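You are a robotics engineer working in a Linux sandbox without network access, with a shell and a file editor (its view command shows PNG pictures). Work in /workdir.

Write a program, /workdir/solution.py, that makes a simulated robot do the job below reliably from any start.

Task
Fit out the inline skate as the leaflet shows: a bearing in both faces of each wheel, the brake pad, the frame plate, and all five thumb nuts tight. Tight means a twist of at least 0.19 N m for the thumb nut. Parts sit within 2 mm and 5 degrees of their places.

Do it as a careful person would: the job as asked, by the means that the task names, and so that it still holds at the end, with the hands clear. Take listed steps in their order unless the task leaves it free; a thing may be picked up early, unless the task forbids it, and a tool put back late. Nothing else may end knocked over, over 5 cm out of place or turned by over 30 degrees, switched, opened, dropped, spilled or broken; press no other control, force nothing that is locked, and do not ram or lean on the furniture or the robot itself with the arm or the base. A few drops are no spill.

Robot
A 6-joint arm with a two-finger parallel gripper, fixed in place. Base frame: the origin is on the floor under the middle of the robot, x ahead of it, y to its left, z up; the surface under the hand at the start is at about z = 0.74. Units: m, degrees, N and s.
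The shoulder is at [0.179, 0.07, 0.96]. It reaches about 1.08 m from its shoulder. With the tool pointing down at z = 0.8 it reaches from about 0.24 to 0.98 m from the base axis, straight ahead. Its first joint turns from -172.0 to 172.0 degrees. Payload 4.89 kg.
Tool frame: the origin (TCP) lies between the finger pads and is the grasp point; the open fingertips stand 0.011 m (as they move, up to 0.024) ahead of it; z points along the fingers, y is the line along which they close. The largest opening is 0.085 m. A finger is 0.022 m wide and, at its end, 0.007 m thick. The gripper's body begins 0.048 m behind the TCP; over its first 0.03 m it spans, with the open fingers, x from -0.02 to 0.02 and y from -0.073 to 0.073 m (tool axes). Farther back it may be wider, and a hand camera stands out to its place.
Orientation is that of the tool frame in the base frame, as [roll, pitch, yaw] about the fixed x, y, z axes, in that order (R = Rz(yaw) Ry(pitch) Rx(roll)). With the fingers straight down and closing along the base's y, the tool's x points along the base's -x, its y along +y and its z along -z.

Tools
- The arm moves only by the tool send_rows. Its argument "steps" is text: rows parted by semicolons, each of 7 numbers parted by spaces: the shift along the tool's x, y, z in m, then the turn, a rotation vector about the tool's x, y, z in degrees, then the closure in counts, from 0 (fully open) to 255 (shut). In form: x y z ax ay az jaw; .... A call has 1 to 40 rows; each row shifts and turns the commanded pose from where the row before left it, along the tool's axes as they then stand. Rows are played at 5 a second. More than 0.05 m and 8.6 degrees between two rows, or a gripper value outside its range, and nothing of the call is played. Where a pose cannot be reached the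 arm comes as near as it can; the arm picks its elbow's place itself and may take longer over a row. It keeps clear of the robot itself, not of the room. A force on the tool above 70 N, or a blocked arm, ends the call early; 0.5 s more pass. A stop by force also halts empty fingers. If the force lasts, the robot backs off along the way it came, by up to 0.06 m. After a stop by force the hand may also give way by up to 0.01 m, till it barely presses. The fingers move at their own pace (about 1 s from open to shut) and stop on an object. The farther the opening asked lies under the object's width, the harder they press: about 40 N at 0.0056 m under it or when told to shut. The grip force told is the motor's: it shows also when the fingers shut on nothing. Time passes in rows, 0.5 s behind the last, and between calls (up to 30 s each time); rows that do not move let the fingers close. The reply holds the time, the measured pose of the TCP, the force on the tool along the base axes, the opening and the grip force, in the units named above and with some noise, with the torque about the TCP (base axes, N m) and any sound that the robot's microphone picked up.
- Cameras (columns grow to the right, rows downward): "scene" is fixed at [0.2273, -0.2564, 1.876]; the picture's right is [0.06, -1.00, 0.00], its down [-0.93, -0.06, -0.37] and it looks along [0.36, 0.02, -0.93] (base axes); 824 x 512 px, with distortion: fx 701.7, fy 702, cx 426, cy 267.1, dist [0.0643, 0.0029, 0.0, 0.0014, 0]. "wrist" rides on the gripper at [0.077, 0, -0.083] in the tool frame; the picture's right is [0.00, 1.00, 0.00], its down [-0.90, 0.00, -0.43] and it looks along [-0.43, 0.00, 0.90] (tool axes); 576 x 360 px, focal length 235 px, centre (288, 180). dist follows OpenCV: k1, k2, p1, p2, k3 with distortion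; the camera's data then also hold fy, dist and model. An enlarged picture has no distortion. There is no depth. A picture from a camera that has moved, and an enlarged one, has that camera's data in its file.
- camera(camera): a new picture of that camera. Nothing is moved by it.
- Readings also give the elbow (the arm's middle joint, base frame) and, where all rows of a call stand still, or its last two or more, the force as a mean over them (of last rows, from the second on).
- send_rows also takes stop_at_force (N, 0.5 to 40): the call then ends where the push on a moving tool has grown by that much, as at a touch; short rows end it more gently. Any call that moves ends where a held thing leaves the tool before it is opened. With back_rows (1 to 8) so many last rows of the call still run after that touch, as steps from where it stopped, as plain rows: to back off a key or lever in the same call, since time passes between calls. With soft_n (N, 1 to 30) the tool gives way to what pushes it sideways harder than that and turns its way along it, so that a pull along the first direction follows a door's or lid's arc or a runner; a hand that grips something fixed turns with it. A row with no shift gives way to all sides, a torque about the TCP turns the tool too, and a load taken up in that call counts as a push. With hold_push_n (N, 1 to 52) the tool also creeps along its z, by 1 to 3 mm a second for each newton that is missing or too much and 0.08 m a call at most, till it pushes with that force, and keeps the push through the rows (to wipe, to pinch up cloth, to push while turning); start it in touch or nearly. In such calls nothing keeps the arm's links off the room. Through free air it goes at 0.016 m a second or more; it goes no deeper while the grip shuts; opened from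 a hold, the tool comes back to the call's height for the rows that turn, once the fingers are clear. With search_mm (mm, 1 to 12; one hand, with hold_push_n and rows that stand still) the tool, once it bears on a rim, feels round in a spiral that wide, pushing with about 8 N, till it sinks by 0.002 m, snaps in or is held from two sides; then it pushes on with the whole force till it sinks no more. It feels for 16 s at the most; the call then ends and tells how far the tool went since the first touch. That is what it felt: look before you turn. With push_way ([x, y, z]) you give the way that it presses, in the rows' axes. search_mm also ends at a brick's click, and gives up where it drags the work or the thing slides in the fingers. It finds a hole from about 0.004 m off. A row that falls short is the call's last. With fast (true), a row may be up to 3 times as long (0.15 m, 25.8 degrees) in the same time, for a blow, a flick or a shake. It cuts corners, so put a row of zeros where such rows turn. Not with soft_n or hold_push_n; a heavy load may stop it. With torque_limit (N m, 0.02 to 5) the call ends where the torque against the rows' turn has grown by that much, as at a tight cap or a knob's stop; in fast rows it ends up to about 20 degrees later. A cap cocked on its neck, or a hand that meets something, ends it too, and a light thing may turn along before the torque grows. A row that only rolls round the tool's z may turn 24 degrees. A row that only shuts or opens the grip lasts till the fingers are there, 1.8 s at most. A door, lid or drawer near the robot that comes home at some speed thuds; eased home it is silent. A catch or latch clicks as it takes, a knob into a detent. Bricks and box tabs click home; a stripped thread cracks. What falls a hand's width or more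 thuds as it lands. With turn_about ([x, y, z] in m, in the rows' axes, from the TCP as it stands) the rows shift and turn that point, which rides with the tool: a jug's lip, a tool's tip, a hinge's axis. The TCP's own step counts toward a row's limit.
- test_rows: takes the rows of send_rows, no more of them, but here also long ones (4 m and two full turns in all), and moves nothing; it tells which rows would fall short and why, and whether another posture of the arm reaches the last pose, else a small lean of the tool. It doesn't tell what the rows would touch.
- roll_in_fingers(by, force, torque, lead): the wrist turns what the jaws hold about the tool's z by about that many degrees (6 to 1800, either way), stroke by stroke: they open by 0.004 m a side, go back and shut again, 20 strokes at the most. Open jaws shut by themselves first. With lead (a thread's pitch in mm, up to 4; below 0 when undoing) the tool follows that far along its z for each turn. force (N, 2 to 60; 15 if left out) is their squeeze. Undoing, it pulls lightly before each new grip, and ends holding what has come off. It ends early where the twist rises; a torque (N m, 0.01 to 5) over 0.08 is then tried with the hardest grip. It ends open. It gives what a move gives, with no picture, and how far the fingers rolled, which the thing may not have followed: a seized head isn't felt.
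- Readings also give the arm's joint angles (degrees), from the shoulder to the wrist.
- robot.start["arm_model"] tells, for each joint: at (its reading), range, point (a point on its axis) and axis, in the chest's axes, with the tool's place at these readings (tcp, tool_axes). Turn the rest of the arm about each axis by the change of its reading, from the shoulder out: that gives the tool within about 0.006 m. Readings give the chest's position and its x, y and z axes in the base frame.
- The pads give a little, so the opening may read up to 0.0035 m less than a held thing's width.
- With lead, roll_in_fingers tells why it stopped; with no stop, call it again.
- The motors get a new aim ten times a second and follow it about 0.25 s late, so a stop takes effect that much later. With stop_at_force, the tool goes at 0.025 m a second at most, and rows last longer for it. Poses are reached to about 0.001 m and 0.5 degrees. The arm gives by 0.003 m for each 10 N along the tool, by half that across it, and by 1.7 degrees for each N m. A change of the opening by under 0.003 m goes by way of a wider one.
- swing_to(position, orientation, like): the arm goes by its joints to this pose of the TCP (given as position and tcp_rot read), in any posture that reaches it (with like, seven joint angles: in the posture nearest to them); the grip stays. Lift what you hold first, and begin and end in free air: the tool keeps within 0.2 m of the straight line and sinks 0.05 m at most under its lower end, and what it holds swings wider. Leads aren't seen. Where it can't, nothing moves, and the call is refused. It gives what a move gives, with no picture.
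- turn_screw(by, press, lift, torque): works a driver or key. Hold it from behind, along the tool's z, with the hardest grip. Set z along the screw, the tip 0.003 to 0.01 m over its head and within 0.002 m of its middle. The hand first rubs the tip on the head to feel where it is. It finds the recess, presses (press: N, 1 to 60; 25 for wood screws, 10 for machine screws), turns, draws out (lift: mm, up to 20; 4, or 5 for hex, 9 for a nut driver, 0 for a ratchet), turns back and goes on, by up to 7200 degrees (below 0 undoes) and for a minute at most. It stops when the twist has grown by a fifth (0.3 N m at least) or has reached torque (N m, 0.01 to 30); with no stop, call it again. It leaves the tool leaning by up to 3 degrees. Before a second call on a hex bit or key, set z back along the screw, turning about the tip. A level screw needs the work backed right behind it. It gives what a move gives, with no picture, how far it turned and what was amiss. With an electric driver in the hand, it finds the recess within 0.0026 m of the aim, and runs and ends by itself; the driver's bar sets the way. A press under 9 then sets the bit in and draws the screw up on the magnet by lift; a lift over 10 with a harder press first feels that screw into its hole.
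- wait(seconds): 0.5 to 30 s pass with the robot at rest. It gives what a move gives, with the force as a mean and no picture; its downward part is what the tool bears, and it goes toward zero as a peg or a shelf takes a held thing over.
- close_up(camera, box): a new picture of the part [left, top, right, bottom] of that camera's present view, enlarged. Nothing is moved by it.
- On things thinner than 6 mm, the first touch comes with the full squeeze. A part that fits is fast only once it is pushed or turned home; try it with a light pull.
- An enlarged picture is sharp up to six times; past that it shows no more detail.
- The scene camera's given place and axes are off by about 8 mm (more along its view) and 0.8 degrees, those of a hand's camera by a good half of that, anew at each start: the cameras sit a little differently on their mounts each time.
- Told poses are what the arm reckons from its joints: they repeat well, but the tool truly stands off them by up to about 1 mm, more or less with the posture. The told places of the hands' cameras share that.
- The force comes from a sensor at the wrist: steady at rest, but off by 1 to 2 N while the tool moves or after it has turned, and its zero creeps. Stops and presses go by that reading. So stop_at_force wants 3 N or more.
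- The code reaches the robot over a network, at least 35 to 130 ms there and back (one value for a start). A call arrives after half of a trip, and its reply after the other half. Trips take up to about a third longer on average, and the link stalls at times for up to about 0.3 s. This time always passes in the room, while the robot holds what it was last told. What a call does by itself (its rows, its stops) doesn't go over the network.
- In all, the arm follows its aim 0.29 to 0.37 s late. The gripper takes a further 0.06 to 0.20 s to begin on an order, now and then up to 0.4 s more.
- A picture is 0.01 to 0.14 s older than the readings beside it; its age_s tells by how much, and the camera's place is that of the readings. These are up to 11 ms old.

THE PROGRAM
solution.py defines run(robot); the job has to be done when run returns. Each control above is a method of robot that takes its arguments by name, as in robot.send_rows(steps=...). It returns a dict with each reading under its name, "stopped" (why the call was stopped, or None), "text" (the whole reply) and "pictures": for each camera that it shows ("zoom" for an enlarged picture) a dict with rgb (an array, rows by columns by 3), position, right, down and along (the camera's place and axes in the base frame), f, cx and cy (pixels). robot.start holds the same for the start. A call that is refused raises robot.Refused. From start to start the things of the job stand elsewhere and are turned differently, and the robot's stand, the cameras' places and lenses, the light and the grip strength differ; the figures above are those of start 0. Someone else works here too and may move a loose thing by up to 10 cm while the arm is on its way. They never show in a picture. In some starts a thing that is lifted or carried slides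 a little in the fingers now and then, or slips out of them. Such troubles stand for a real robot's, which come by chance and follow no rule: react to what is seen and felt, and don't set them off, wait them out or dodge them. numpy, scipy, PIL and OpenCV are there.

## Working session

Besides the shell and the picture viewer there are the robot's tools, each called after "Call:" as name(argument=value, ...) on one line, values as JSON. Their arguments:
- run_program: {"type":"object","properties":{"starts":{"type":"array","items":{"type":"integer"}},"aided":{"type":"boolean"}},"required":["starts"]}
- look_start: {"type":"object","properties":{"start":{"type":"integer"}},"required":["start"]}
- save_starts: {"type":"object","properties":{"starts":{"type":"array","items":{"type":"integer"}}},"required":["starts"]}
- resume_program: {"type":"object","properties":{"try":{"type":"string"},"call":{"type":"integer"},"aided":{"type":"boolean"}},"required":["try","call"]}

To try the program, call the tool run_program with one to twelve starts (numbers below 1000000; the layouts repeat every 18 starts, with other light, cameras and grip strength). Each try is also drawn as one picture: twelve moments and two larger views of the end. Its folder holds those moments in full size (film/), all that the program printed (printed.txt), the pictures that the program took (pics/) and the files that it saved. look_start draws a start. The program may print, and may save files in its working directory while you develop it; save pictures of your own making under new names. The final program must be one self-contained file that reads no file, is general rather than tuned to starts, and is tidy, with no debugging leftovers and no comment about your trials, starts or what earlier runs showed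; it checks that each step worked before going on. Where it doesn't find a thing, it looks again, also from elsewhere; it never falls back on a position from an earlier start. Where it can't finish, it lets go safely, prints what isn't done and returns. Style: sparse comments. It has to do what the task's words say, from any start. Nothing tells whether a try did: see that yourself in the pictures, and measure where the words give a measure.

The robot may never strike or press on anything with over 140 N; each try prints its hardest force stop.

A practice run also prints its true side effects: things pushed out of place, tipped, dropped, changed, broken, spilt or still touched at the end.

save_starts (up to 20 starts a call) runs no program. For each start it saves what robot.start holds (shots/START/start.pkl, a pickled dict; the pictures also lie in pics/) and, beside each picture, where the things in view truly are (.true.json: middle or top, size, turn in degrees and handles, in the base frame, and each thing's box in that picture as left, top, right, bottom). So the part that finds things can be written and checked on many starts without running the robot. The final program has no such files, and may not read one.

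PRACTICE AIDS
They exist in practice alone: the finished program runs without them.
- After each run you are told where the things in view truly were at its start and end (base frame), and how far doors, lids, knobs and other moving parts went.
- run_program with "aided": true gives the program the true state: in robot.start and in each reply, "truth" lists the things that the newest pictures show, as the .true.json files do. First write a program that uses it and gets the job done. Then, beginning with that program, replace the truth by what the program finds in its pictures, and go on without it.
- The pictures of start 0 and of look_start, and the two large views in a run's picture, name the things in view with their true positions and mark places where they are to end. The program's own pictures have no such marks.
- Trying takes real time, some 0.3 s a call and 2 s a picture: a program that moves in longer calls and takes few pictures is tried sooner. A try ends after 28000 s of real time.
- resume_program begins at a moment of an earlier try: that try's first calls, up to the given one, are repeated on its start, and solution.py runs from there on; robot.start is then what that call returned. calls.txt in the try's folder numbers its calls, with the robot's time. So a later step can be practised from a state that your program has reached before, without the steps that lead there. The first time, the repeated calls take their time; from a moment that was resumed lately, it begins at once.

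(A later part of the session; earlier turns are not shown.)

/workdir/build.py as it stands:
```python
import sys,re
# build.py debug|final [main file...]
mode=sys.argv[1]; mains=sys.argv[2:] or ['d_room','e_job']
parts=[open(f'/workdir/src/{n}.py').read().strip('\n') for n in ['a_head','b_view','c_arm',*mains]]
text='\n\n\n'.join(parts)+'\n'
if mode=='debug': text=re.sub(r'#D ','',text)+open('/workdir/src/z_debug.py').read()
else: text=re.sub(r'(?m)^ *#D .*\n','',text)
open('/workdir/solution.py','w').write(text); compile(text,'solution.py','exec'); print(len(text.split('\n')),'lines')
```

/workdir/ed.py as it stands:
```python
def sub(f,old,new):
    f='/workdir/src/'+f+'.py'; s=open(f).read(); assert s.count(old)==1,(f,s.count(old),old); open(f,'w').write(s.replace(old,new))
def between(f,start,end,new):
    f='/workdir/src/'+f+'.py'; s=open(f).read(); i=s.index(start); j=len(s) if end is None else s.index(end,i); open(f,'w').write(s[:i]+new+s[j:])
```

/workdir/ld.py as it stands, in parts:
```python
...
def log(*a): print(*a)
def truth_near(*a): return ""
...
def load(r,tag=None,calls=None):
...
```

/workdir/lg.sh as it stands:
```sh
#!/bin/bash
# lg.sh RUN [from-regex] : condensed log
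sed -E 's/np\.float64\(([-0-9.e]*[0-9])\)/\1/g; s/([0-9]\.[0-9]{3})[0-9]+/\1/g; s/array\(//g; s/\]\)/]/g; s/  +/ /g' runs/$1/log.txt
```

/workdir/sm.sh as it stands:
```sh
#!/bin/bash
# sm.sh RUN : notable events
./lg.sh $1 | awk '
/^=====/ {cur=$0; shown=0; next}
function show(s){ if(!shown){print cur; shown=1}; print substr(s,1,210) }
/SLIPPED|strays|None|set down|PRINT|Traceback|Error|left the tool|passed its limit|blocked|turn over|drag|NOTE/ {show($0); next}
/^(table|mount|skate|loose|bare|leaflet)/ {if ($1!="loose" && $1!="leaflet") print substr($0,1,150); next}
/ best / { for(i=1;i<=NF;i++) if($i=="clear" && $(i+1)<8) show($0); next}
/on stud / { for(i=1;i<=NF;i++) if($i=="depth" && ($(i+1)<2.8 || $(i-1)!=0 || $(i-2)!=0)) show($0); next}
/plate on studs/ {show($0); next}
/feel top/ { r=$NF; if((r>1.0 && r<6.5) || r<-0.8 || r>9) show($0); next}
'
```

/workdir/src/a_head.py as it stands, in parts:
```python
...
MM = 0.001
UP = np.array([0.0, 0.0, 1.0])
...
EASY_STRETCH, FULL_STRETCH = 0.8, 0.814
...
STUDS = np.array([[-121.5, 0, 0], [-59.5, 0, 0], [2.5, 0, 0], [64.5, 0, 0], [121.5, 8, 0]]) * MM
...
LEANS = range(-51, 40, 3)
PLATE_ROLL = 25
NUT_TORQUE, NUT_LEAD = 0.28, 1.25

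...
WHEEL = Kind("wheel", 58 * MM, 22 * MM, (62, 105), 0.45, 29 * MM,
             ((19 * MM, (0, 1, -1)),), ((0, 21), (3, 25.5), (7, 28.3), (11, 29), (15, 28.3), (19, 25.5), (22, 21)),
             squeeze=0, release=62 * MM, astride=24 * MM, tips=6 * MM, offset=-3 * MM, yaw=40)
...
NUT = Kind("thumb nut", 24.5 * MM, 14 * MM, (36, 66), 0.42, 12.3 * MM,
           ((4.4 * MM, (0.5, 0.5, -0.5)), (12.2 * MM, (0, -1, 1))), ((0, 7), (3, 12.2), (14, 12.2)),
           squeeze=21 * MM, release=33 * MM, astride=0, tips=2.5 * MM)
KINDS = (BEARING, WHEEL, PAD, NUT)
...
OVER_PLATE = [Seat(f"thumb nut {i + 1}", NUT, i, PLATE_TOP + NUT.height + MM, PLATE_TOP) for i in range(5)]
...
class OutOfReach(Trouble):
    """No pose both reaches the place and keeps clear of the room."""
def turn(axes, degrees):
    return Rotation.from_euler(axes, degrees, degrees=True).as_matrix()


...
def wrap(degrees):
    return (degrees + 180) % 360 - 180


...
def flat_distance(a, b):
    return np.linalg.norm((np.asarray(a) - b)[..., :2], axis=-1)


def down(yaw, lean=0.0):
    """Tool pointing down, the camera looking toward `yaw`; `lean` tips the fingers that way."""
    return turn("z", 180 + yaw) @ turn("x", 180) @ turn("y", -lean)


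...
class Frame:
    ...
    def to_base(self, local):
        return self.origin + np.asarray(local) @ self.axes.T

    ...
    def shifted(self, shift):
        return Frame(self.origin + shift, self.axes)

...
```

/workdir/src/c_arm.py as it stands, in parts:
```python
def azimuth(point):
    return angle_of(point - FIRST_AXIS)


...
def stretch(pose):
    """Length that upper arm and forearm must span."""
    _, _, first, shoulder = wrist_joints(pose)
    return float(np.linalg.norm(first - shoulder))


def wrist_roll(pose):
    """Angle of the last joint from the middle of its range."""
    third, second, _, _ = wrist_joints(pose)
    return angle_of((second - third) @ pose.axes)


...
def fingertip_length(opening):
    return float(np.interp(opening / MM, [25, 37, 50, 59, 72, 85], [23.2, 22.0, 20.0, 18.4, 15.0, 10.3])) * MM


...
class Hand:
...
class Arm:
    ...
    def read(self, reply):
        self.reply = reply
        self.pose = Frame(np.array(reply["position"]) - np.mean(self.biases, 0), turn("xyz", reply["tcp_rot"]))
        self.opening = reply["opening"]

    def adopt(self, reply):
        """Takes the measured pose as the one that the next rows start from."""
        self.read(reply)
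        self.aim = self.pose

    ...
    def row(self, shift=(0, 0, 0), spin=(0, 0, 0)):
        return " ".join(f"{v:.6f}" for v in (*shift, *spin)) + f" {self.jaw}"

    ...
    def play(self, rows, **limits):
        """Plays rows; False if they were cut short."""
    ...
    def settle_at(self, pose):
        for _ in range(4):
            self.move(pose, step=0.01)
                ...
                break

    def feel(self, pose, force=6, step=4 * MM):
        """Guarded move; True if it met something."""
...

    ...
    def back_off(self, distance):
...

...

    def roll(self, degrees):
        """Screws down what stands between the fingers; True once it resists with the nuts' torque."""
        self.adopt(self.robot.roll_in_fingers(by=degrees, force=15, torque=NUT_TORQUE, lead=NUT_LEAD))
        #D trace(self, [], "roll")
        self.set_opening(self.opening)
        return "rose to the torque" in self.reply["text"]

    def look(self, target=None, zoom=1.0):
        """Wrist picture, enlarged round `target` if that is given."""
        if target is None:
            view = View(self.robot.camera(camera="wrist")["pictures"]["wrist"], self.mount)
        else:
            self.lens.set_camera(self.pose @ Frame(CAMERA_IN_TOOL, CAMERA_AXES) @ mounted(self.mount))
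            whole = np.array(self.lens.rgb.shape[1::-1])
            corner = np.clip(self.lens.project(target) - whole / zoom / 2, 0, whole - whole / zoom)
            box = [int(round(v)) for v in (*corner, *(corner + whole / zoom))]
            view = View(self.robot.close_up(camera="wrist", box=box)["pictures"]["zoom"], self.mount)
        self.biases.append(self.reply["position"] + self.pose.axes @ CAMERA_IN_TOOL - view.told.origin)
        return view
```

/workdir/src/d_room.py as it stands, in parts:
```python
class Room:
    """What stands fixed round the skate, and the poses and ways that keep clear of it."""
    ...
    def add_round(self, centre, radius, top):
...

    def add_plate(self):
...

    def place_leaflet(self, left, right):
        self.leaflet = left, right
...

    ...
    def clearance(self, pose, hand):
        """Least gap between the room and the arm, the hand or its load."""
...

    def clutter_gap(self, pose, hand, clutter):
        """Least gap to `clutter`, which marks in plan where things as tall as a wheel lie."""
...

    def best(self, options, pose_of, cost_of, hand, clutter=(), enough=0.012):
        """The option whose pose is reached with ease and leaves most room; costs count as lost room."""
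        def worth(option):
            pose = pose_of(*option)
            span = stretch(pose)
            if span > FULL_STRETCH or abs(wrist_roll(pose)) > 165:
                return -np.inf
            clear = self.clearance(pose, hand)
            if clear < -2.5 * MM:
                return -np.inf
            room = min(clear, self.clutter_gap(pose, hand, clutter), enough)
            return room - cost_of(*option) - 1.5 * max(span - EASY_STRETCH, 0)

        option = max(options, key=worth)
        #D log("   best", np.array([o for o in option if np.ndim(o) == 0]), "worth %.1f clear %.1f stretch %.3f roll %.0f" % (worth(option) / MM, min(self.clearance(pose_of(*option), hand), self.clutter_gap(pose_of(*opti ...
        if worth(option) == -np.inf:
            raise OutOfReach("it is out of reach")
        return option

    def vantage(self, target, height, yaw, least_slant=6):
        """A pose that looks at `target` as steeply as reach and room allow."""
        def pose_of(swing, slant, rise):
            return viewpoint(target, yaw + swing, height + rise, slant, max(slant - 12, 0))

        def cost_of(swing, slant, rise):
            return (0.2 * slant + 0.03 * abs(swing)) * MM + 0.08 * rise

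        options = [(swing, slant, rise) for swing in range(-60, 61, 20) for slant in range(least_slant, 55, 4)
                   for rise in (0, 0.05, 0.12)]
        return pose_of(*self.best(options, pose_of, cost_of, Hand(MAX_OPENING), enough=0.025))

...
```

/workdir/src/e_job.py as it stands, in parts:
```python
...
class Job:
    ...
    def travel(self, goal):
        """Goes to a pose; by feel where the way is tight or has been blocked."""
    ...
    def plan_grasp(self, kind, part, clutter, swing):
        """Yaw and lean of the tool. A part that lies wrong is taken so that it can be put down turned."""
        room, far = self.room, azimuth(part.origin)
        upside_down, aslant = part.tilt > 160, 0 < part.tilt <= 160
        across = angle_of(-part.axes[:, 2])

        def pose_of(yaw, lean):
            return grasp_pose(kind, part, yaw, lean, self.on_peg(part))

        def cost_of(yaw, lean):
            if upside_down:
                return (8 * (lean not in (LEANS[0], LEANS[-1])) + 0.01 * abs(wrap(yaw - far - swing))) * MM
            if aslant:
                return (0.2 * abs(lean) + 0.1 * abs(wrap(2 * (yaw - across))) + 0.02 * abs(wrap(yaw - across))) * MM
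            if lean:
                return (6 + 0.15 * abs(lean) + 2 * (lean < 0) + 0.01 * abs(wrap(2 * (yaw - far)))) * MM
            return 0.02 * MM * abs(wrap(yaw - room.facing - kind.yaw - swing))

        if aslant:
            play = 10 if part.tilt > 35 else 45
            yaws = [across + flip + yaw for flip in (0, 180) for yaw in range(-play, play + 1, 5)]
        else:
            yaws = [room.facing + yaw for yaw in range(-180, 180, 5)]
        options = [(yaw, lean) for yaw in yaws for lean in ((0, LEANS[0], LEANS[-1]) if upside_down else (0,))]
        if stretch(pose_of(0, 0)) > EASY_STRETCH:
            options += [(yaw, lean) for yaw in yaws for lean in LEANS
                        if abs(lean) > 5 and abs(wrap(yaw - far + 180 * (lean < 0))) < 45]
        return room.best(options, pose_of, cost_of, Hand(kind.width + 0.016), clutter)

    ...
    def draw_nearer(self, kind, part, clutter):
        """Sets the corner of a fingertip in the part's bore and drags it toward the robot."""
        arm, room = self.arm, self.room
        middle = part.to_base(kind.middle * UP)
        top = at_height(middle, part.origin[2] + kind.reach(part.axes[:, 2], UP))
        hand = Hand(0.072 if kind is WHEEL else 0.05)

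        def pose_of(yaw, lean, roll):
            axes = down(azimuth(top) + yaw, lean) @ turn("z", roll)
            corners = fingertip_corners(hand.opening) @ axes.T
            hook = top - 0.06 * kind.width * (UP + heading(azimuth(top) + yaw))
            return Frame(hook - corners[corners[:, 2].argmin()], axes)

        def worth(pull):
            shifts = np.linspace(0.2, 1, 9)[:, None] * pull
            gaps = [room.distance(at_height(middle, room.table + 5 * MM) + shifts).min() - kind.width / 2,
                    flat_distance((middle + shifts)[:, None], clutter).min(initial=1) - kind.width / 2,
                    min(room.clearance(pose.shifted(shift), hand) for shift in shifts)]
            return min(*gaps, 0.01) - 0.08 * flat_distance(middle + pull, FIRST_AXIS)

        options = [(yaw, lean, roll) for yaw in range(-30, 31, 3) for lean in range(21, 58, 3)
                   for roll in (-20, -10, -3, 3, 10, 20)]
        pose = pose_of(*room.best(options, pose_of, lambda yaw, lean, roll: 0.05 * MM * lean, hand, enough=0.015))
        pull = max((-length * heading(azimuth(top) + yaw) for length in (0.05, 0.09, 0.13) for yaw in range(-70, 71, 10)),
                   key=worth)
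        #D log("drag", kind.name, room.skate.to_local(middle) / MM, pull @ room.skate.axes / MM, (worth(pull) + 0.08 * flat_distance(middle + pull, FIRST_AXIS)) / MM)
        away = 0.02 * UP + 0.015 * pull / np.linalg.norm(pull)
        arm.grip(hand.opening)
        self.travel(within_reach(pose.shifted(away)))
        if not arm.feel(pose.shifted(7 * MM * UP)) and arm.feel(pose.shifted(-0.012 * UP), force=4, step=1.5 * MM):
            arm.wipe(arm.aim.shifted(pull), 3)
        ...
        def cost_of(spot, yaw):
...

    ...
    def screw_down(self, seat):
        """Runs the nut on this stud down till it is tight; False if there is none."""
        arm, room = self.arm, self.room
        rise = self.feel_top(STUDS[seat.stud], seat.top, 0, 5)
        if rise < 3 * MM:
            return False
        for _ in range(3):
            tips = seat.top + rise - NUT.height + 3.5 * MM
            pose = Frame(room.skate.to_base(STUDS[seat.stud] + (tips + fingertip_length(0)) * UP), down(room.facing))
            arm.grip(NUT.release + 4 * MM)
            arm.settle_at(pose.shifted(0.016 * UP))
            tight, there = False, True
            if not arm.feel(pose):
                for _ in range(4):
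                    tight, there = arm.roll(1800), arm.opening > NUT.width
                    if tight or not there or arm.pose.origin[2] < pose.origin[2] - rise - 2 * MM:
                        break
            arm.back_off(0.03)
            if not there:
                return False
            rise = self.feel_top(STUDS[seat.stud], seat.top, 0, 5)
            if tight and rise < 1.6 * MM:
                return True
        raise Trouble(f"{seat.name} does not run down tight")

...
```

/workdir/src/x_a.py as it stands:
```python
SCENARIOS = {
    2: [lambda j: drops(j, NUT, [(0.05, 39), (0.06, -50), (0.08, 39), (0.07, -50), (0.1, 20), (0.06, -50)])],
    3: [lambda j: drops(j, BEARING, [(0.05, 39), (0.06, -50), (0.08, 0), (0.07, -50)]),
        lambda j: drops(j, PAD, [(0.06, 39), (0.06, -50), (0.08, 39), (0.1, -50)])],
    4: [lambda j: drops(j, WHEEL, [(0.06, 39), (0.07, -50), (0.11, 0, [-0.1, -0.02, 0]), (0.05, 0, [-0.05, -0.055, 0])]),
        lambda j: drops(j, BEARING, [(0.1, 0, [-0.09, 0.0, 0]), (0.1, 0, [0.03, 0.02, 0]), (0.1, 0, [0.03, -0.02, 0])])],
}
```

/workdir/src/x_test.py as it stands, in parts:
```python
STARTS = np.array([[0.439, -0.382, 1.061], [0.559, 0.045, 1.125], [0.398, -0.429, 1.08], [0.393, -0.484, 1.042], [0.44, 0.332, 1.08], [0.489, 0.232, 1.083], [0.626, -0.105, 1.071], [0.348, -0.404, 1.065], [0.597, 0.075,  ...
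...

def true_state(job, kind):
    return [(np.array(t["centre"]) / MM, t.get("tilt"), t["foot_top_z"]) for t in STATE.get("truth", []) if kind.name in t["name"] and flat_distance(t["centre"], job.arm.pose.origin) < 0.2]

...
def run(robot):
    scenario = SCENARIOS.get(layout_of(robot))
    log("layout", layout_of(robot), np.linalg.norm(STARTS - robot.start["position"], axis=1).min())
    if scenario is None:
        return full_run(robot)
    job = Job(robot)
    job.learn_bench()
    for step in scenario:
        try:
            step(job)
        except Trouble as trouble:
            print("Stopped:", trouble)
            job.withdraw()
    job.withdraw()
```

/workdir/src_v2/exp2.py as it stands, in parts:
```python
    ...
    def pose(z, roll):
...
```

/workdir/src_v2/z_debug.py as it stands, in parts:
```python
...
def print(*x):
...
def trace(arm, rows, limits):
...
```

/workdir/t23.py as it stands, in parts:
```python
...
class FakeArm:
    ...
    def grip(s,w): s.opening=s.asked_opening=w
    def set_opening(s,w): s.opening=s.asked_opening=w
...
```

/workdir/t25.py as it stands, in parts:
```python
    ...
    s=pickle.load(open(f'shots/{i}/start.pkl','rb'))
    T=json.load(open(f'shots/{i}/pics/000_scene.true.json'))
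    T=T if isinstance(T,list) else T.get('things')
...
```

```bash
cd /workdir && python3 - <<'EOF'
from ed import *
sub('a_head','NUT_TORQUE, NUT_LEAD = 0.28, 1.25','NUT_LEAD = 1.25\nSEATING_TWIST, TIGHT_TWIST, AIMED_TWIST = 0.19, 0.22, 0.28')
between('c_arm','    def roll(self','    def look(self','''    def roll(self, degrees):
        """Screws down what stands between the fingers; True once it resists."""
        self.adopt(self.robot.roll_in_fingers(by=degrees, force=15, torque=SEATING_TWIST, lead=NUT_LEAD))
        #D trace(self, [], "roll")
        self.set_opening(self.opening)
        return "rose to the torque" in self.reply["text"]

    def spin(self, degrees):
        """Turns the downward tool about its own axis; the twist that the wrist then reads."""
        count = int(abs(degrees) // 20) + 1
        self.play([self.row(spin=(0, 0, degrees / count))] * count)
        self.adopt(self.reply)
        return self.reply["moment"][2]

    def tighten(self):
        """Turns the nut between the open fingers in small steps; the greatest twist that it bore."""
        opening, twists = self.asked_opening, []
        self.spin(wrist_roll(self.pose) - 50)
        idle = np.mean([self.spin(4) for _ in range(3)][1:])
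        self.grip(0)
        while len(twists) < 25 and max(twists, default=idle) < idle + AIMED_TWIST:
            twists.append(self.spin(3))
        self.grip(opening)
        #D log("TWIST", np.array(twists) - idle, "idle %.2f" % idle)
        return max(twists) - max(idle, np.mean([self.spin(2) for _ in range(2)]))

''')
sub('e_job','''                    tight, there = arm.roll(1800), arm.opening > NUT.width
                    if tight or not there or arm.pose.origin[2] < pose.origin[2] - rise - 2 * MM:
                        break
''','''                    seated, there = arm.roll(1800), arm.opening > NUT.width
                    if seated or not there or arm.pose.origin[2] < pose.origin[2] - rise - MM:
                        break
                tight = there and arm.tighten() > TIGHT_TWIST
''')
sub('e_job','''                return (6 + 0.15 * abs(lean) + 2 * (lean < 0) + 0.01 * abs(wrap(2 * (yaw - far)))) * MM''',
'''                return (9 + 0.15 * abs(lean) + 2 * (lean < 0) + 0.01 * abs(wrap(2 * (yaw - far)))) * MM''')
sub('e_job','''        options = [(yaw, lean) for yaw in yaws for lean in ((0, LEANS[0], LEANS[-1]) if upside_down else (0,))]
        if stretch(pose_of(0, 0)) > EASY_STRETCH:
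            options += [(yaw, lean) for yaw in yaws for lean in LEANS
                        if abs(lean) > 5 and abs(wrap(yaw - far + 180 * (lean < 0))) < 45]
''','''        options = [(yaw, lean) for yaw in yaws for lean in LEANS if abs(lean) != 3]
''')
sub('e_job','''        hand = Hand(0.072 if kind is WHEEL else 0.05)
''','''        hand, rolls = (Hand(0.072), (3, 10, 20)) if kind is WHEEL else (Hand(0.03), (35, 45, 55))
''')
sub('e_job','''        options = [(yaw, lean, roll) for yaw in range(-30, 31, 3) for lean in range(21, 58, 3)
                   for roll in (-20, -10, -3, 3, 10, 20)]
''','''        options = [(yaw, lean, side * roll) for yaw in range(-42, 43, 3) for lean in range(36, 61, 3)
                   for roll in rolls for side in (-1, 1)]
''')
EOF
cat > t26.py <<'EOF'
exec(open('t23.py').read().split("room=Room")[0])
room=Room(Frame(np.array([700.24,-109.08,739.89])*MM,turn('z',-90.008))); room.place_leaflet(-0.331,0.096)
for i in range(4): room.add_round(STUDS[i],.029,.069)
room.add_plate()
j=Job.__new__(Job); j.room=room; j.held=None; j.loose={k:[] for k in KINDS}
part=Frame(np.array([.9619,-.2548,.7399]),np.eye(3))
j.arm=FakeArm(room.vantage(part.origin,.22,azimuth(part.origin),22))
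t=time.time(); print(j.plan_grasp(NUT,part,np.zeros((0,3)),0),time.time()-t)
j.draw_nearer(NUT,part,np.zeros((0,3)))
EOF
D=1 python3 t26.py; D=1 python3 t23.py | grep -E "best|drag"; for r in 018_start14 019_start18 019_start19 019_start25 020_start*; do ./lg.sh $(basename $r) 2>/dev/null | grep -E "(in hand|on stud) brake"; done;  for r in runs/020*; do ./lg.sh $(basename $r) | grep -E "(in hand|on stud) brake"; done
```

```text
   best [20 30  0] worth 18.4 clear 27.0 stretch 0.750 roll 30
   best [54.99 36.  ] worth -5.8 clear 10.0 stretch 0.789 roll 88
(54.992000000000004, 36) 1.739696741104126
   best [ 42  51 -45] worth 7.5 clear 10.0 stretch 0.719 roll 93
drag thumb nut [145.68 261.68   8.51] [  73.13 -107.48    0.  ] 10.000000000000002
   route 4 short -1.4 gap 15.4 
       [147.77 233.47 165.34] tilt 162 clear 34 stretch 0.750 roll 30
       [147.77 233.47 165.34] tilt 162 clear 34 stretch 0.750 roll 30
       [163.06 248.75 110.06] tilt 129 clear 20 stretch 0.706 roll 94
       [163.06 248.75  64.96] tilt 129 clear 18 stretch 0.708 roll 94
       [163.06 248.75  64.96] tilt 129 clear 18 stretch 0.708 roll 94
   feel
       [154.62 261.15  51.96] tilt 129 clear 10 stretch 0.718 roll 93
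   feel
       [154.62 261.15  32.96] tilt 129 clear -0 stretch 0.720 roll 93
   wipe
       [227.75 153.67  32.96] tilt 129 clear -0 stretch 0.654 roll 105
       [236.19 141.27  52.96] tilt 129 clear 20 stretch 0.646 roll 106
   best [-20  42   0] worth 16.0 clear 30.0 stretch 0.784 roll -14
   best [-225.01  -51.  ] worth -inf clear -6.4 stretch 0.841 roll 157
   best [12 45  3] worth -9.4 clear 3.4 stretch 0.807 roll 11
drag wheel [-417.6   312.4    10.98] [ -54.34 -118.1     0.  ] 4.094039184693782
   best [ 0 34  0] worth 18.2 clear 89.0 stretch 0.781 roll 8
   best [-5.01 27.  ] worth -1.1 clear 29.3 stretch 0.794 roll 6
 in hand brake pad ([ 0.04, 0.32, -0. ], [ 1.68, 0.32, -2.08], 0.023, 0.042)
 on stud brake pad 0 0 depth 36.8 [-0.24 -0.64 50.7 ]
 in hand brake pad ([0.23, 0.62, 0. ], [ 1.25, 0.59, -1.18], -0.0, 0.035)
 on stud brake pad 0 0 depth 36.5 [ 0.4 -0.64 51. ]
 in hand brake pad ([ 0.59, 0.63, -0. ], [ 1.4 , 0.63, -1.01], 0.016, 0.034)
 on stud brake pad 0 0 depth 2.3 [ 0.21 -0.7 85.2 ]
 in hand brake pad ([0.34, 0.46, 0. ], [ 1.73, 0.49, -1.68], 0.01, 0.036)
 on stud brake pad 0 0 depth 36.6 [ 0.25 -0.09 50.9 ]
 in hand brake pad ([ 0.01, 0.89, -0. ], [ 1.2 , 0.91, -1.41], 0.018, 0.036)
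 on stud brake pad 0 0 depth 1.8 [-0.06 -0.15 85.7 ]
 in hand brake pad ([-0.04, -0.11, -0. ], [ 0.93, -0.09, -1.14], 0.018, 0.03)
 on stud brake pad 0 0 depth 1.7 [ 0.09 0.25 85.8 ]
 in hand brake pad ([-0.17, -0.1 , -0. ], [ 0.92, -0.08, -1.28], 0.016, 0.035)
 on stud brake pad 0 1 depth 30.7 [-0.34 -0.83 56.81]
 in hand brake pad ([0.71, 0.22, 0. ], [ 1.23, 0.24, -0.55], -0.008, 0.033)
 on stud brake pad 0 0 depth 2.1 [-0. -0.24 85.39]
 in hand brake pad ([0.5, 0.4, 0. ], [ 1.87, 0.33, -1.59], 0.008, 0.043)
 on stud brake pad 0 0 depth 18.4 [ 0.29 -0.5 69.1 ]
 in hand brake pad ([-0.12, 0.28, -0. ], [ 0.33, 0.28, -0.51], 0.007, 0.033)
 on stud brake pad 0 0 depth 37.2 [ 0.22 -0.19 50.3 ]
 in hand brake pad ([ 0.01, 0.89, -0. ], [ 1.2 , 0.91, -1.41], 0.018, 0.036)
 on stud brake pad 0 0 depth 1.8 [-0.06 -0.15 85.7 ]
 in hand brake pad ([-0.04, -0.11, -0. ], [ 0.93, -0.09, -1.14], 0.018, 0.03)
 on stud brake pad 0 0 depth 1.7 [ 0.09 0.25 85.8 ]
 in hand brake pad ([-0.17, -0.1 , -0. ], [ 0.92, -0.08, -1.28], 0.016, 0.035)
 on stud brake pad 0 1 depth 30.7 [-0.34 -0.83 56.81]
 in hand brake pad ([0.71, 0.22, 0. ], [ 1.23, 0.24, -0.55], -0.008, 0.033)
 on stud brake pad 0 0 depth 2.1 [-0. -0.24 85.39]
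 in hand brake pad ([0.5, 0.4, 0. ], [ 1.87, 0.33, -1.59], 0.008, 0.043)
 on stud brake pad 0 0 depth 18.4 [ 0.29 -0.5 69.1 ]
 in hand brake pad ([-0.12, 0.28, -0. ], [ 0.33, 0.28, -0.51], 0.007, 0.033)
 on stud brake pad 0 0 depth 37.2 [ 0.22 -0.19 50.3 ]
```

```bash
cd /workdir && python3 - <<'EOF'
from ed import *
between('d_room','    def best(self','    def vantage','''    def best(self, options, pose_of, cost_of, hand, clutter=(), enough=0.012):
        """The option whose pose is reached with ease and leaves most room; costs count as lost room."""
        choice, worth = None, -np.inf
        for cost, option in sorted(((cost_of(*option), option) for option in options), key=lambda entry: entry[0]):
            if enough - cost <= worth:
                break
            pose = pose_of(*option)
            span = stretch(pose)
            if span > FULL_STRETCH or abs(wrist_roll(pose)) > 165:
                continue
            clear = self.clearance(pose, hand)
            room = min(clear, self.clutter_gap(pose, hand, clutter), enough)
            value = room - cost - 1.5 * max(span - EASY_STRETCH, 0)
            if clear > -2.5 * MM and value > worth:
                choice, worth = option, value
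        if choice is None:
            #D log("NOTE out of reach")
            raise OutOfReach("it is out of reach")
        #D log("   best", np.array([o for o in choice if np.ndim(o) == 0]), "worth %.1f clear %.1f stretch %.3f roll %.0f" % (worth / MM, min(self.clearance(pose_of(*choice), hand), self.clutter_gap(pose_of(*choice), hand, clutter)) / MM, stretch(pose_of(*choice)), wrist_roll(pose_of(*choice))))
        return choice

''')
import json
L=[]
for i in range(18):
    T=json.load(open(f'shots/{i}/pics/000_scene.true.json')); T=T if isinstance(T,list) else T.get('things')
    L.append([[round(v,2) for v in t['centre'][:2]] for t in T if 'ball' not in t['name']])
s=open('src/x_test.py').read()
i=s.index('def true_state')
s='''
LAYOUTS = %s
def layout_of(robot):
    seen = np.array([t["centre"][:2] for t in robot.start["truth"] if "ball" not in t["name"]])
    return int(np.argmin([np.median(flat_distance(seen[:, None], np.array(l)).min(1)) for l in LAYOUTS]))

''' % L + s[i:].replace(', np.linalg.norm(STARTS - robot.start["position"], axis=1).min())',')')
open('src/x_test.py','w').write(s)
EOF
D=1 python3 t26.py | head -3; cat >> src/x_a.py <<'EOF'

_withdraw = Job.withdraw
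def withdraw(self):
    if len(self.room.solids) > 30:
        log("===== second pass")
        for seat in OVER_PLATE:
            arm, room = self.arm, self.room
            pose = Frame(room.skate.to_base(STUDS[seat.stud] + (seat.top - NUT.height + 3.5 * MM + fingertip_length(0)) * UP), down(room.facing))
            arm.grip(0.037); self.travel(pose.shifted(0.03 * UP)); arm.settle_at(pose.shifted(0.016 * UP)); arm.feel(pose)
            arm.look(); before = truth_near("nut", pose.origin); t = arm.tighten(); arm.look()
            log("NOTE again", t, before, truth_near("nut", pose.origin)); arm.back_off(0.03)
    _withdraw(self)
Job.withdraw = withdraw
EOF
sed -i 's/|turn over|drag|NOTE/|turn over|drag|NOTE|TWIST|solid/' sm.sh; python3 build.py debug d_room e_job x_test x_a
```

```text
   best [20 30  0] worth 18.4 clear 27.0 stretch 0.750 roll 30
   best [54.99 36.  ] worth -5.8 clear 10.0 stretch 0.789 roll 88
(54.992000000000004, 36) 1.6022992134094238
1822 lines
```

Call:
run_program(starts=[53,20,21,22], aided=true)

```text
start 53: the program ran to its end; ended at 2227 s after 890 calls; force stops 0; side effects: none; picture: runs/025_start53/film.png
truly, at the start (base frame, m): ball bearing middle [0.785, -0.04, 0.76], turned -136.0 degrees; ball bearing middle [0.744, -0.079, 0.76], turned -136.0 degrees; ball bearing middle [0.824, -0.08, 0.76], turned -136.0 degrees; ball bearing middle [0.783, -0.119, 0.76], turned -136.0 degrees; ball bearing middle [0.863, -0.121, 0.76], turned -136.0 degrees; ball bearing middle [0.822, -0.16, 0.76], turned -136.0 degrees; ball bearing middle [0.902, -0.161, 0.76], turned -136.0 degrees; ball bearing middle [0.861, -0.2, 0.76], turned -136.0 degrees; skate wheel middle [0.617, -0.08, 0.751], turned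 136.0 degrees; skate wheel middle [0.862, 0.143, 0.751], turned 41.0 degrees; skate wheel middle [0.959, -0.002, 0.751], turned 175.0 degrees; skate wheel middle [1.111, -0.181, 0.751], turned -178.0 degrees; brake pad middle [0.47, -0.673, 0.751], turned -133.0 degrees; outer frame plate middle [0.517, -0.552, 0.755], turned -55.0 degrees; thumb nut middle [0.382, -0.349, 0.747], turned 6.0 degrees; thumb nut middle [0.513, -0.431, 0.747], turned -34.0 degrees
truly, at the end (base frame, m): skate wheel middle [0.681, -0.168, 0.798], turned 118.0 degrees; skate wheel middle [0.637, -0.211, 0.798], turned 40.0 degrees; skate wheel middle [0.594, -0.255, 0.798], turned 175.0 degrees; skate wheel middle [0.549, -0.299, 0.798], turned -173.0 degrees; brake pad middle [0.515, -0.345, 0.798], turned -134.0 degrees; outer frame plate middle [0.602, -0.261, 0.813], turned -135.0 degrees; thumb nut middle [0.637, -0.212, 0.823], turned -51.0 degrees; thumb nut middle [0.515, -0.345, 0.822], turned -178.0 degrees; thumb nut middle [0.549, -0.299, 0.823], turned -2.0 degrees; thumb nut middle [0.593, -0.255, 0.823], turned 0.0 degrees; thumb nut middle [0.681, -0.168, 0.823], turned 110.0 degrees; bearing board middle [0.823, -0.12, 0.751], turned -136.0 degrees; leaflet middle [0.897, -0.366, 0.873], turned -134.0 degrees
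The skate is fitted out.

start 20: the program ran to its end; ended at 544 s after 289 calls; force stops 0; side effects: none; picture: runs/025_start20/film.png
truly, at the start (base frame, m): ball bearing middle [0.566, 0.181, 0.76], turned -79.0 degrees; ball bearing middle [0.577, 0.126, 0.76], turned -79.0 degrees; ball bearing middle [0.621, 0.191, 0.76], turned -79.0 degrees; ball bearing middle [0.632, 0.136, 0.76], turned -79.0 degrees; ball bearing middle [0.676, 0.202, 0.76], turned -79.0 degrees; ball bearing middle [0.687, 0.147, 0.76], turned -79.0 degrees; ball bearing middle [0.731, 0.212, 0.76], turned -79.0 degrees; ball bearing middle [0.742, 0.157, 0.76], turned -79.0 degrees; skate wheel middle [0.499, 0.317, 0.751], turned 96.0 degrees; skate wheel middle [0.614, 0.35, 0.751], turned -78.0 degrees; skate wheel middle [0.705, 0.332, 0.751], turned -43.0 degrees; skate wheel middle [0.876, 0.308, 0.751], turned 89.0 degrees; brake pad middle [0.738, -0.518, 0.751], turned 20.0 degrees; outer frame plate middle [0.636, -0.328, 0.755], turned -5.0 degrees; thumb nut middle [0.509, -0.184, 0.747], turned -37.0 degrees; thumb nut middle [0.592, -0.452, 0.747], turned -48.0 degrees
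truly, at the end (base frame, m): ball bearing middle [0.566, 0.181, 0.76], turned -79.0 degrees; ball bearing middle [0.577, 0.126, 0.76], turned -79.0 degrees; ball bearing middle [0.621, 0.191, 0.76], turned -79.0 degrees; ball bearing middle [0.632, 0.136, 0.76], turned -79.0 degrees; ball bearing middle [0.676, 0.202, 0.76], turned -79.0 degrees; ball bearing middle [0.687, 0.147, 0.76], turned -79.0 degrees; ball bearing middle [0.731, 0.212, 0.76], turned -79.0 degrees; ball bearing middle [0.742, 0.157, 0.76], turned -79.0 degrees; skate wheel middle [0.499, 0.317, 0.751], turned 96.0 degrees; skate wheel middle [0.614, 0.35, 0.751], turned -78.0 degrees; skate wheel middle [0.705, 0.332, 0.751], turned -43.0 degrees; skate wheel middle [0.876, 0.308, 0.751], turned 89.0 degrees; brake pad middle [0.738, -0.518, 0.751], turned 20.0 degrees; outer frame plate middle [0.636, -0.328, 0.755], turned -5.0 degrees; thumb nut middle [0.526, -0.464, 0.747], turned -144.0 degrees; thumb nut middle [0.592, -0.452, 0.747], turned -48.0 degrees
Stopped: not upright

start 21: the program ran to its end; ended at 425 s after 240 calls; force stops 0; side effects: none; picture: runs/025_start21/film.png
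truly, at the start (base frame, m): ball bearing middle [0.516, 0.133, 0.76], turned -90.0 degrees; ball bearing middle [0.516, 0.077, 0.76], turned -90.0 degrees; ball bearing middle [0.572, 0.133, 0.76], turned -90.0 degrees; ball bearing middle [0.572, 0.077, 0.76], turned -90.0 degrees; ball bearing middle [0.628, 0.133, 0.76], turned -90.0 degrees; ball bearing middle [0.628, 0.077, 0.76], turned -90.0 degrees; ball bearing middle [0.684, 0.133, 0.76], turned -90.0 degrees; ball bearing middle [0.684, 0.077, 0.76], turned -90.0 degrees; skate wheel middle [0.566, 0.307, 0.751], turned 16.0 degrees; skate wheel middle [0.431, 0.032, 0.751], turned 126.0 degrees; skate wheel middle [0.653, 0.217, 0.751], turned -14.0 degrees; skate wheel middle [0.816, 0.235, 0.751], turned -98.0 degrees; brake pad middle [0.455, -0.226, 0.751], turned -2.0 degrees; outer frame plate middle [0.6, -0.405, 0.755], turned 0.0 degrees; thumb nut middle [0.669, -0.608, 0.747], turned 49.0 degrees; thumb nut middle [0.484, -0.326, 0.747], turned 109.0 degrees
truly, at the end (base frame, m): ball bearing middle [0.46, -0.158, 0.743], turned -72.0 degrees; ball bearing middle [0.516, 0.077, 0.76], turned -90.0 degrees; ball bearing middle [0.572, 0.133, 0.76], turned -90.0 degrees; ball bearing middle [0.572, 0.077, 0.76], turned -90.0 degrees; ball bearing middle [0.628, 0.133, 0.76], turned -90.0 degrees; ball bearing middle [0.628, 0.077, 0.76], turned -90.0 degrees; ball bearing middle [0.684, 0.133, 0.76], turned -90.0 degrees; ball bearing middle [0.684, 0.077, 0.76], turned -90.0 degrees; skate wheel middle [0.566, 0.307, 0.751], turned 16.0 degrees; skate wheel middle [0.431, 0.032, 0.751], turned 126.0 degrees; skate wheel middle [0.653, 0.217, 0.751], turned -14.0 degrees; skate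 wheel middle [0.816, 0.235, 0.751], turned -98.0 degrees; brake pad middle [0.678, -0.494, 0.751], turned -168.0 degrees; outer frame plate middle [0.6, -0.405, 0.755], turned 0.0 degrees; thumb nut middle [0.669, -0.608, 0.747], turned 49.0 degrees; thumb nut middle [0.484, -0.326, 0.747], turned 109.0 degrees
Stopped: not upright
Stopped: the arm is blocked

start 22: the program ran to its end; ended at 650 s after 358 calls; force stops 0; side effects: sk bearing1 on the floor; picture: runs/025_start22/film.png
truly, at the start (base frame, m): ball bearing middle [0.618, 0.166, 0.76], turned -92.0 degrees; ball bearing middle [0.617, 0.11, 0.76], turned -92.0 degrees; ball bearing middle [0.674, 0.164, 0.76], turned -92.0 degrees; ball bearing middle [0.673, 0.108, 0.76], turned -92.0 degrees; ball bearing middle [0.73, 0.163, 0.76], turned -92.0 degrees; ball bearing middle [0.729, 0.107, 0.76], turned -92.0 degrees; ball bearing middle [0.786, 0.161, 0.76], turned -92.0 degrees; ball bearing middle [0.785, 0.105, 0.76], turned -92.0 degrees; skate wheel middle [0.587, 0.258, 0.751], turned 174.0 degrees; skate wheel middle [0.868, 0.371, 0.751], turned 119.0 degrees; skate wheel middle [0.71, 0.263, 0.751], turned -133.0 degrees; skate wheel middle [0.744, 0.393, 0.751], turned -153.0 degrees; brake pad middle [0.604, -0.191, 0.751], turned -49.0 degrees; outer frame plate middle [0.741, -0.344, 0.755], turned -3.0 degrees; thumb nut middle [0.803, -0.513, 0.747], turned 132.0 degrees; thumb nut middle [0.652, -0.43, 0.747], turned -3.0 degrees
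truly, at the end (base frame, m): ball bearing middle [0.61, -0.048, 0.743], turned -93.0 degrees; ball bearing middle [0.428, -0.223, 0.003], turned -58.0 degrees; ball bearing middle [0.674, 0.164, 0.76], turned -92.0 degrees; ball bearing middle [0.673, 0.108, 0.76], turned -92.0 degrees; ball bearing middle [0.73, 0.163, 0.76], turned -92.0 degrees; ball bearing middle [0.729, 0.107, 0.76], turned -92.0 degrees; ball bearing middle [0.786, 0.161, 0.76], turned -92.0 degrees; ball bearing middle [0.785, 0.105, 0.76], turned -92.0 degrees; skate wheel middle [0.191, -0.045, 0.057], turned -17.0 degrees; skate wheel middle [0.868, 0.371, 0.751], turned 119.0 degrees; skate wheel middle [0.73, -0.449, 0.751], turned 173.0 degrees; skate wheel middle [0.744, 0.393, 0.751], turned -153.0 degrees; brake pad middle [0.604, -0.191, 0.751], turned -49.0 degrees; outer frame plate middle [0.741, -0.344, 0.755], turned -3.0 degrees; thumb nut middle [0.803, -0.513, 0.747], turned 132.0 degrees; thumb nut middle [0.652, -0.43, 0.747], turned -3.0 degrees
```

```bash
cd /workdir; for r in $(ls runs | tail -4); do echo "#### $r"; head -1 runs/$r/log.txt; ./sm.sh $r | grep -v -E "^(bare|mount|table|skate)"; done
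```

```text
#### 025_start20
layout 2

NOTE upright in hand ([0.511, -0.109, 0.802], -38.0, 0, [0.795, 0.809]
===== drop thumb nut 0.05 39 52
strays thumb nut []
strays thumb nut [[ 295.29, -109.82, 14. ]]
NOTE dropped [([ 592., -452., 747.], 0, [0.74, 0.754]]
NOTE upright in hand ([0.51, -0.108, 0.803], 120.0, 0, [0.796, 0.81]
===== drop thumb nut 0.06 -50 79
strays thumb nut [[427.46, -72.31, 14. ]]
NOTE dropped [([ 529., -536., 747.], 0, [0.74, 0.754], ([ 592., -452., 747.], 0, [0.74, 0.754]]
NOTE upright in hand ([0.51, -0.108, 0.802], -151.0, 1, [0.795, 0.809]
===== drop thumb nut 0.08 39 96
strays thumb nut [[372.55, -70.47, 14. ]]
NOTE dropped [([ 531., -481., 747.], 0, [0.74, 0.754], ([ 592., -452., 747.], 0, [0.74, 0.754]]
NOTE upright in hand ([0.511, -0.107, 0.801], -54.0, 1, [0.794, 0.809]
===== drop thumb nut 0.07 -50 112
strays thumb nut [[391.37, -52. , 14. ]]
NOTE dropped [([ 550., -501., 747.], 180, [0.74, 0.754], ([ 592., -452., 747.], 0, [0.74, 0.754]]
 measure thumb nut None
 solid thumb nut 3 [ 550.14 -499.41 749.39] tilt 26 way 29 margin -1.45 misfit 0.99 ([0.55, -0.501, 0.747], -153.0, 180, [0.74, 0.754]
 set down [ 550.39 -497.52 740.64] lean -27 [0.87 0.35 3.57]
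NOTE put down ([0.554, -0.496, 0.747], -153.0, 180, [0.74, 0.754]
 measure thumb nut None
 solid thumb nut 3 [ 553.96 -494.49 749.53] tilt 26 way 29 margin -1.45 misfit 0.91 ([0.554, -0.496, 0.747], -153.0, 180, [0.74, 0.754]
 set down [ 550.39 -497.52 740.64] lean -27 [0.14 0.06 3.18]
NOTE put down ([0.557, -0.495, 0.747], -152.0, 180, [0.74, 0.754]
 measure thumb nut None
 solid thumb nut 3 [ 557.11 -493.64 749.39] tilt 25 way 30 margin -1.46 misfit 0.90 ([0.557, -0.495, 0.747], -152.0, 180, [0.74, 0.754]
 set down [ 550.39 -497.52 740.64] lean -24 [ 0.25 -0.12 3.77]
NOTE put down ([0.552, -0.497, 0.747], -152.0, 180, [0.74, 0.754]
 measure thumb nut None
 solid thumb nut 3 [ 552.53 -495.68 749.32] tilt 25 way 31 margin -1.45 misfit 0.97 ([0.552, -0.497, 0.747], -152.0, 180, [0.74, 0.754]
 set down [ 550.39 -497.52 740.64] lean -24 [ 0.18 -0.15 3.77]
NOTE put down ([0.552, -0.495, 0.747], -154.0, 180, [0.74, 0.754]
 measure thumb nut None
 solid thumb nut 3 [ 552.23 -493.17 749.19] tilt 26 way 30 margin -1.50 misfit 1.02 ([0.552, -0.495, 0.747], -154.0, 180, [0.74, 0.754]
 set down [ 550.39 -497.52 740.64] lean -27 [ 0.11 -0.33 3.26]
NOTE put down ([0.553, -0.497, 0.747], -154.0, 180, [0.74, 0.754]
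 measure thumb nut None
 solid thumb nut 3 [ 553.61 -496.2 749.38] tilt 26 way 30 margin -1.48 misfit 1.02 ([0.553, -0.497, 0.747], -154.0, 180, [0.74, 0.754]
 set down [ 550.39 -497.52 740.64] lean -27 [-0.15 0.68 3.57]
NOTE put down ([0.553, -0.496, 0.747], -155.0, 180, [0.74, 0.754]
 measure thumb nut None
 solid thumb nut 3 [ 553.32 -494.25 749.36] tilt 26 way 30 margin -1.46 misfit 1.03 ([0.553, -0.496, 0.747], -155.0, 180, [0.74, 0.754]
 set down [ 550.39 -497.52 740.64] lean -27 [ 0.04 -0.2 3.87]
NOTE put down 
 measure thumb nut None
 solid thumb nut 3 [ 553.87 -495.07 749.46] tilt 26 way 36 margin -1.43 misfit 1.09 
NOTE not caught 0.87 0.021
 measure thumb nut None
strays thumb nut [[339.85, -68.52, 14. ]]
 measure thumb nut None
 solid thumb nut 3 [ 533.43 -447.11 749.25] tilt 154 way -148 margin -1.45 misfit 0.94 ([0.533, -0.448, 0.747], -156.0, 180, [0.74, 0.754]
 set down [ 530.39 -457.52 740.64] lean -51 [ 0.24 -0.37 0.92]
NOTE put down ([0.592, -0.452, 0.747], -48.0, 0, [0.74, 0.754]
PRINT Stopped: not upright
#### 025_start21
layout 3

 set down [ 459.74 -157.95 740.51] lean 0 [ 0.06 -0.07 0.18]
NOTE put down ([0.46, -0.159, 0.743], -89.0, 0, [0.74, 0.747]
 set down [ 459.74 -157.95 740.51] lean 0 [-0.24 0.12 -0.9 ]
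NOTE put down ([0.46, -0.158, 0.743], -89.0, 0, [0.74, 0.747]
 set down [ 459.74 -157.95 740.51] lean 0 [ 0.51 -0.2 -1.51]
NOTE put down ([0.461, -0.158, 0.743], -89.0, 0, [0.74, 0.747]
 in hand bearing None
 set down [ 459.74 -157.95 740.51] lean 0 [ 0.23 -0.01 -0.7 ]
NOTE put down ([0.46, -0.158, 0.743], -89.0, 0, [0.74, 0.747]
 115 192.2 w295 travel/get_upright/drops/<lambda> 8 [ 460.3 -158.2 820.8] yaw 0 lag 0.8 F [-1.3, -0.7, -0.9] op 0.018 0.0 ['stopped in row 8: the held thing left the tool; the commanded pose is now the measured
SLIPPED
strays bearing [[ -3.11, -93.5 , 24. ]]
 set down [ 459.74 -157.95 740.51] lean 0 [-0.08 -0.4 0. ]
NOTE put down ([0.46, -0.159, 0.743], -73.0, 0, [0.74, 0.747]
 in hand bearing None
 set down [ 459.74 -157.95 740.51] lean 0 [ 0.68 -0.81 -1.2 ]
NOTE put down ([0.46, -0.16, 0.743], -72.0, 0, [0.74, 0.747]
 in hand bearing None
 set down [ 459.74 -157.95 740.51] lean 0 [ 0.02 -0.11 -0.7 ]
NOTE put down ([0.46, -0.158, 0.743], -72.0, 0, [0.74, 0.747]
PRINT Stopped: not upright
NOTE upright in hand ([0.46, -0.158, 0.803], -46.0, 0, [0.791, 0.814]
===== drop brake pad 0.06 39 178
strays brake pad [[332.05, 113.35, 22. ]]
NOTE dropped [([ 665., -490., 751.], 0, [0.74, 0.762]]
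NOTE upright in hand ([0.462, -0.157, 0.804], 32.0, 1, [0.792, 0.815]
===== drop brake pad 0.06 -50 194
strays brake pad [[391.62, 157.6 , 22. ]]
NOTE dropped [([ 711., -552., 751.], 180, [0.74, 0.762]]
NOTE upright in hand ([0.461, -0.157, 0.803], 6.0, 179, [0.791, 0.814]
===== drop brake pad 0.08 39 210
strays brake pad [[301.96, 119.94, 22. ]]
NOTE dropped [([ 671., -460., 758.], 90, [0.734, 0.782]]
 measure brake pad None
 solid brake pad 3 [ 670.89 -459.64 758.74] tilt 89 way -79 margin -0.68 misfit 0.54 ([0.671, -0.46, 0.758], -169.0, 90, [0.734, 0.782]
 set down [ 669.74 -497.95 740.51] lean -51 [-0.26 -0.12 -1.13]
NOTE put down ([0.678, -0.494, 0.751], -168.0, 0, [0.74, 0.762]
NOTE by feel 1.12
NOTE by feel 11.636
PRINT Stopped: the arm is blocked
#### 025_start22
layout 4

NOTE upright in hand ([0.613, -0.108, 0.808], 159.0, 1, [0.796, 0.819]
===== drop wheel 0.06 39 53
strays wheel [[322.79, 34.44, 22. ]]
NOTE dropped [([ 737., -430., 751.], 0, [0.74, 0.762]]
NOTE upright in hand ([0.611, -0.108, 0.805], -128.0, 0, [0.794, 0.816]
===== drop wheel 0.07 -50 69
strays wheel [[384.48, 34.72, 22. ]]
NOTE dropped [([ 737., -495., 751.], 0, [0.74, 0.762]]
NOTE upright in hand ([0.609, -0.108, 0.806], -119.0, 0, [0.795, 0.817]
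===== drop wheel 0.11 0 85
strays wheel []
strays wheel []
NOTE dropped []
NOTE upright in hand ([0.61, -0.108, 0.807], -173.0, 0, [0.796, 0.819]
===== drop wheel 0.05 0 111
strays wheel [[-49.88, -55.3 , 22. ]]
NOTE dropped [([644., -58., 757.], 18, [0.736, 0.777]]
 measure wheel None
 at hover wheel [642.11 -58.38 739.99] None
 measure wheel None
 at hover wheel [641.67 -58.26 739.99] None
 in hand wheel None
 set down [ 730.13 -449. 739.99] lean 0 [-0.16 0.21 -2.1 ]
NOTE put down 
NOTE upright in hand ([0.61, -0.107, 0.807], -157.0, 1, [0.796, 0.818]
 set down [ 730.13 -449. 739.99] lean 0 [-0.19 -0.26 0.09]
NOTE upright in hand ([0.61, -0.108, 0.799], -92.0, 1, [0.795, 0.803]
===== drop bearing 0.1 0 165
strays bearing [[-91. , -3.86, 24. ]]
NOTE dropped []
 best [45.01 0. ] worth 0.7 clear 1.6 stretch 0.529 roll 58
 in hand bearing None
 set down [610.13 -49. 739.99] lean 0 [ 0.8 -0.15 -0.9 ]
NOTE put down ([0.611, -0.048, 0.743], -50.0, 0, [0.74, 0.747]
 in hand bearing None
 set down [610.13 -49. 739.99] lean 0 [ 1.08 0.16 -1.8 ]
NOTE put down ([0.611, -0.048, 0.743], -50.0, 0, [0.74, 0.747]
 in hand bearing None
 set down [610.13 -49. 739.99] lean 0 [ 0.02 -0.03 -1. ]
NOTE put down ([0.61, -0.048, 0.743], -49.0, 0, [0.74, 0.747]
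NOTE upright in hand ([0.609, -0.108, 0.8], -49.0, 0, [0.796, 0.803]
===== drop bearing 0.1 0 229
NOTE by feel -2.0
strays bearing [[31.95, 24.16, 24. ]]
NOTE dropped [([ 721., -139., 789.], 0, [0.786, 0.793]]
 best [0.01 0. ] worth -1.9 clear -1.9 stretch 0.571 roll 23
NOTE not caught 5.789 0.038
 best [0.01 0. ] worth -1.9 clear -1.9 stretch 0.571 roll 23
 in hand bearing None
 set down [610.13 -49. 739.99] lean 0 [ 0.71 -0.23 -1.6 ]
NOTE put down 
 in hand bearing None
 set down [610.13 -49. 739.99] lean 0 [ 0.39 -0.43 -1. ]
NOTE put down ([0.61, -0.049, 0.743], 37.0, 0, [0.74, 0.747]
NOTE upright in hand ([0.61, -0.108, 0.799], 36.0, 0, [0.795, 0.802]
===== drop bearing 0.1 0 293
strays bearing []
strays bearing []
NOTE dropped []
 in hand bearing None
 set down [610.13 -49. 739.99] lean 0 [-0.16 -0.63 -0.6 ]
NOTE put down ([0.61, -0.049, 0.743], -92.0, 0, [0.74, 0.747]
 in hand bearing None
 set down [610.13 -49. 739.99] lean 0 [-0.25 -0.13 -1.9 ]
NOTE put down ([0.61, -0.048, 0.743], -93.0, 0, [0.74, 0.747]
NOTE upright in hand ([0.609, -0.108, 0.799], -93.0, 1, [0.795, 0.802]
 set down [610.13 -49. 739.99] lean 0 [-0.01 -0.12 -1.5 ]
#### 025_start53
layout 17
===== wheel 1 131 249.1
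NOTE not caught 3.086 0.0
 measure wheel None
strays wheel [[-71.83, -85.02, 22. ]]
===== wheel 4 207 388.9
NOTE out of reach
 best [12 45 3] worth -10.5 clear 1.3 stretch 0.806 roll 11
drag wheel [-416.53 312.81 11. ] [ -54.42 -118.06 0. ] 4.051
 set down [914.64 76.39 740.31] lean 27 [ 0.41 -0.27 -0.1 ]
===== plate 367 698.6
 plate on studs 0 0 [ 0.45 -0.38 82.49] ([0.602, -0.26, 0.83], -135.0, 25, [0.816, 0.843]
===== thumb nut 1 397 761.3
TWIST [0.05 0.13 0.24 0.29] idle -0.03
===== thumb nut 2 445 995.7
TWIST [0.17 0.13 0.13 0.09 0.04 0.12 0.21 0.3 ] idle -0.05
===== thumb nut 3 497 1232.3
TWIST [0.1 0.08 0.01 0.04 0.17 0.28 0.23 0.21 0.17 0.15 0.14 0.08 0.04 0.06 0.14 0.26 0.28 0.21 0.21 0.17 0.15 0.11 0.08 0.07 0.15] idle -0.03
===== thumb nut 4 561 1480.9
TWIST [0.07 0.02 0.08 0.17 0.29] idle -0.05
===== thumb nut 5 610 1717.0
TWIST [ 0.1 0.07 0.05 -0.01 0.08 0.12 0.17 0.2 0.17 0.17 0.17 0.2 0.14 0.11 0.08 0.02 0.06 0.14 0.21 0.23 0.2 0.14 0.12 0.11 0.08] idle 0.01
TWIST [0.22 0.2 0.14 0.16 0.07 0.1 0.04 0.07 0.16 0.26 0.32] idle -0.01
 feel top [121.5 8. 0. ] rise -0.9
===== second pass
TWIST [0.04 0.14 0.26 0.28 0.23 0.21 0.17 0.15 0.14 0.08 0. 0.17 0.28 0.27 0.24 0.2 0.18 0.18 0.12 0.11 0.07 0.18 0.29] idle -0.06
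NOTE again 0.225 ([0.637, -0.212, 0.823], 1.0, 0, [0.816, 0.83] ([0.637, -0.212, 0.823], 1.0, 0, [0.816, 0.83]
TWIST [0.15 0.12 0.1 0.08 0. 0.07 0.17 0.27 0.03 0.01 0.03 0.03 0.04 0.06 0.04 0.04 0.06 0.06 0.04 0.06 0.07 0.03 0.04 0.06 0.07] idle -0.04
NOTE again 0.22 ([0.637, -0.212, 0.823], 1.0, 0, [0.816, 0.83] ([0.637, -0.212, 0.823], -51.0, 0, [0.816, 0.83]
TWIST [0.11 0.08 0.06 0.08 0.15 0.25 0.22 0.22 0.21 0.17 0.14 0.11 0.09 0.09 0.19 0.28] idle -0.03
NOTE again 0.245 ([0.637, -0.212, 0.823], -51.0, 0, [0.816, 0.83] ([0.637, -0.212, 0.823], -51.0, 0, [0.816, 0.83]
TWIST [0.08 0.02 0.1 0.22 0.3 ] idle -0.02
NOTE again 0.285 ([0.515, -0.345, 0.822], -175.0, 0, [0.815, 0.829] ([0.515, -0.345, 0.822], -175.0, 0, [0.815, 0.829]
TWIST [ 0.23 0.22 0.16 0.18 0.16 0.1 0.08 -0.04 0.11 0.17 0.26 0.23 0.21 0.19 0.16 0.14 0.08 0.06 0.1 0.18 0.25 0.23 0.26 0.2 0.16] idle -0.01
NOTE again 0.22 ([0.515, -0.345, 0.822], -175.0, 0, [0.815, 0.829] ([0.515, -0.345, 0.822], -178.0, 0, [0.815, 0.829]
PRINT The skate is fitted out.
```

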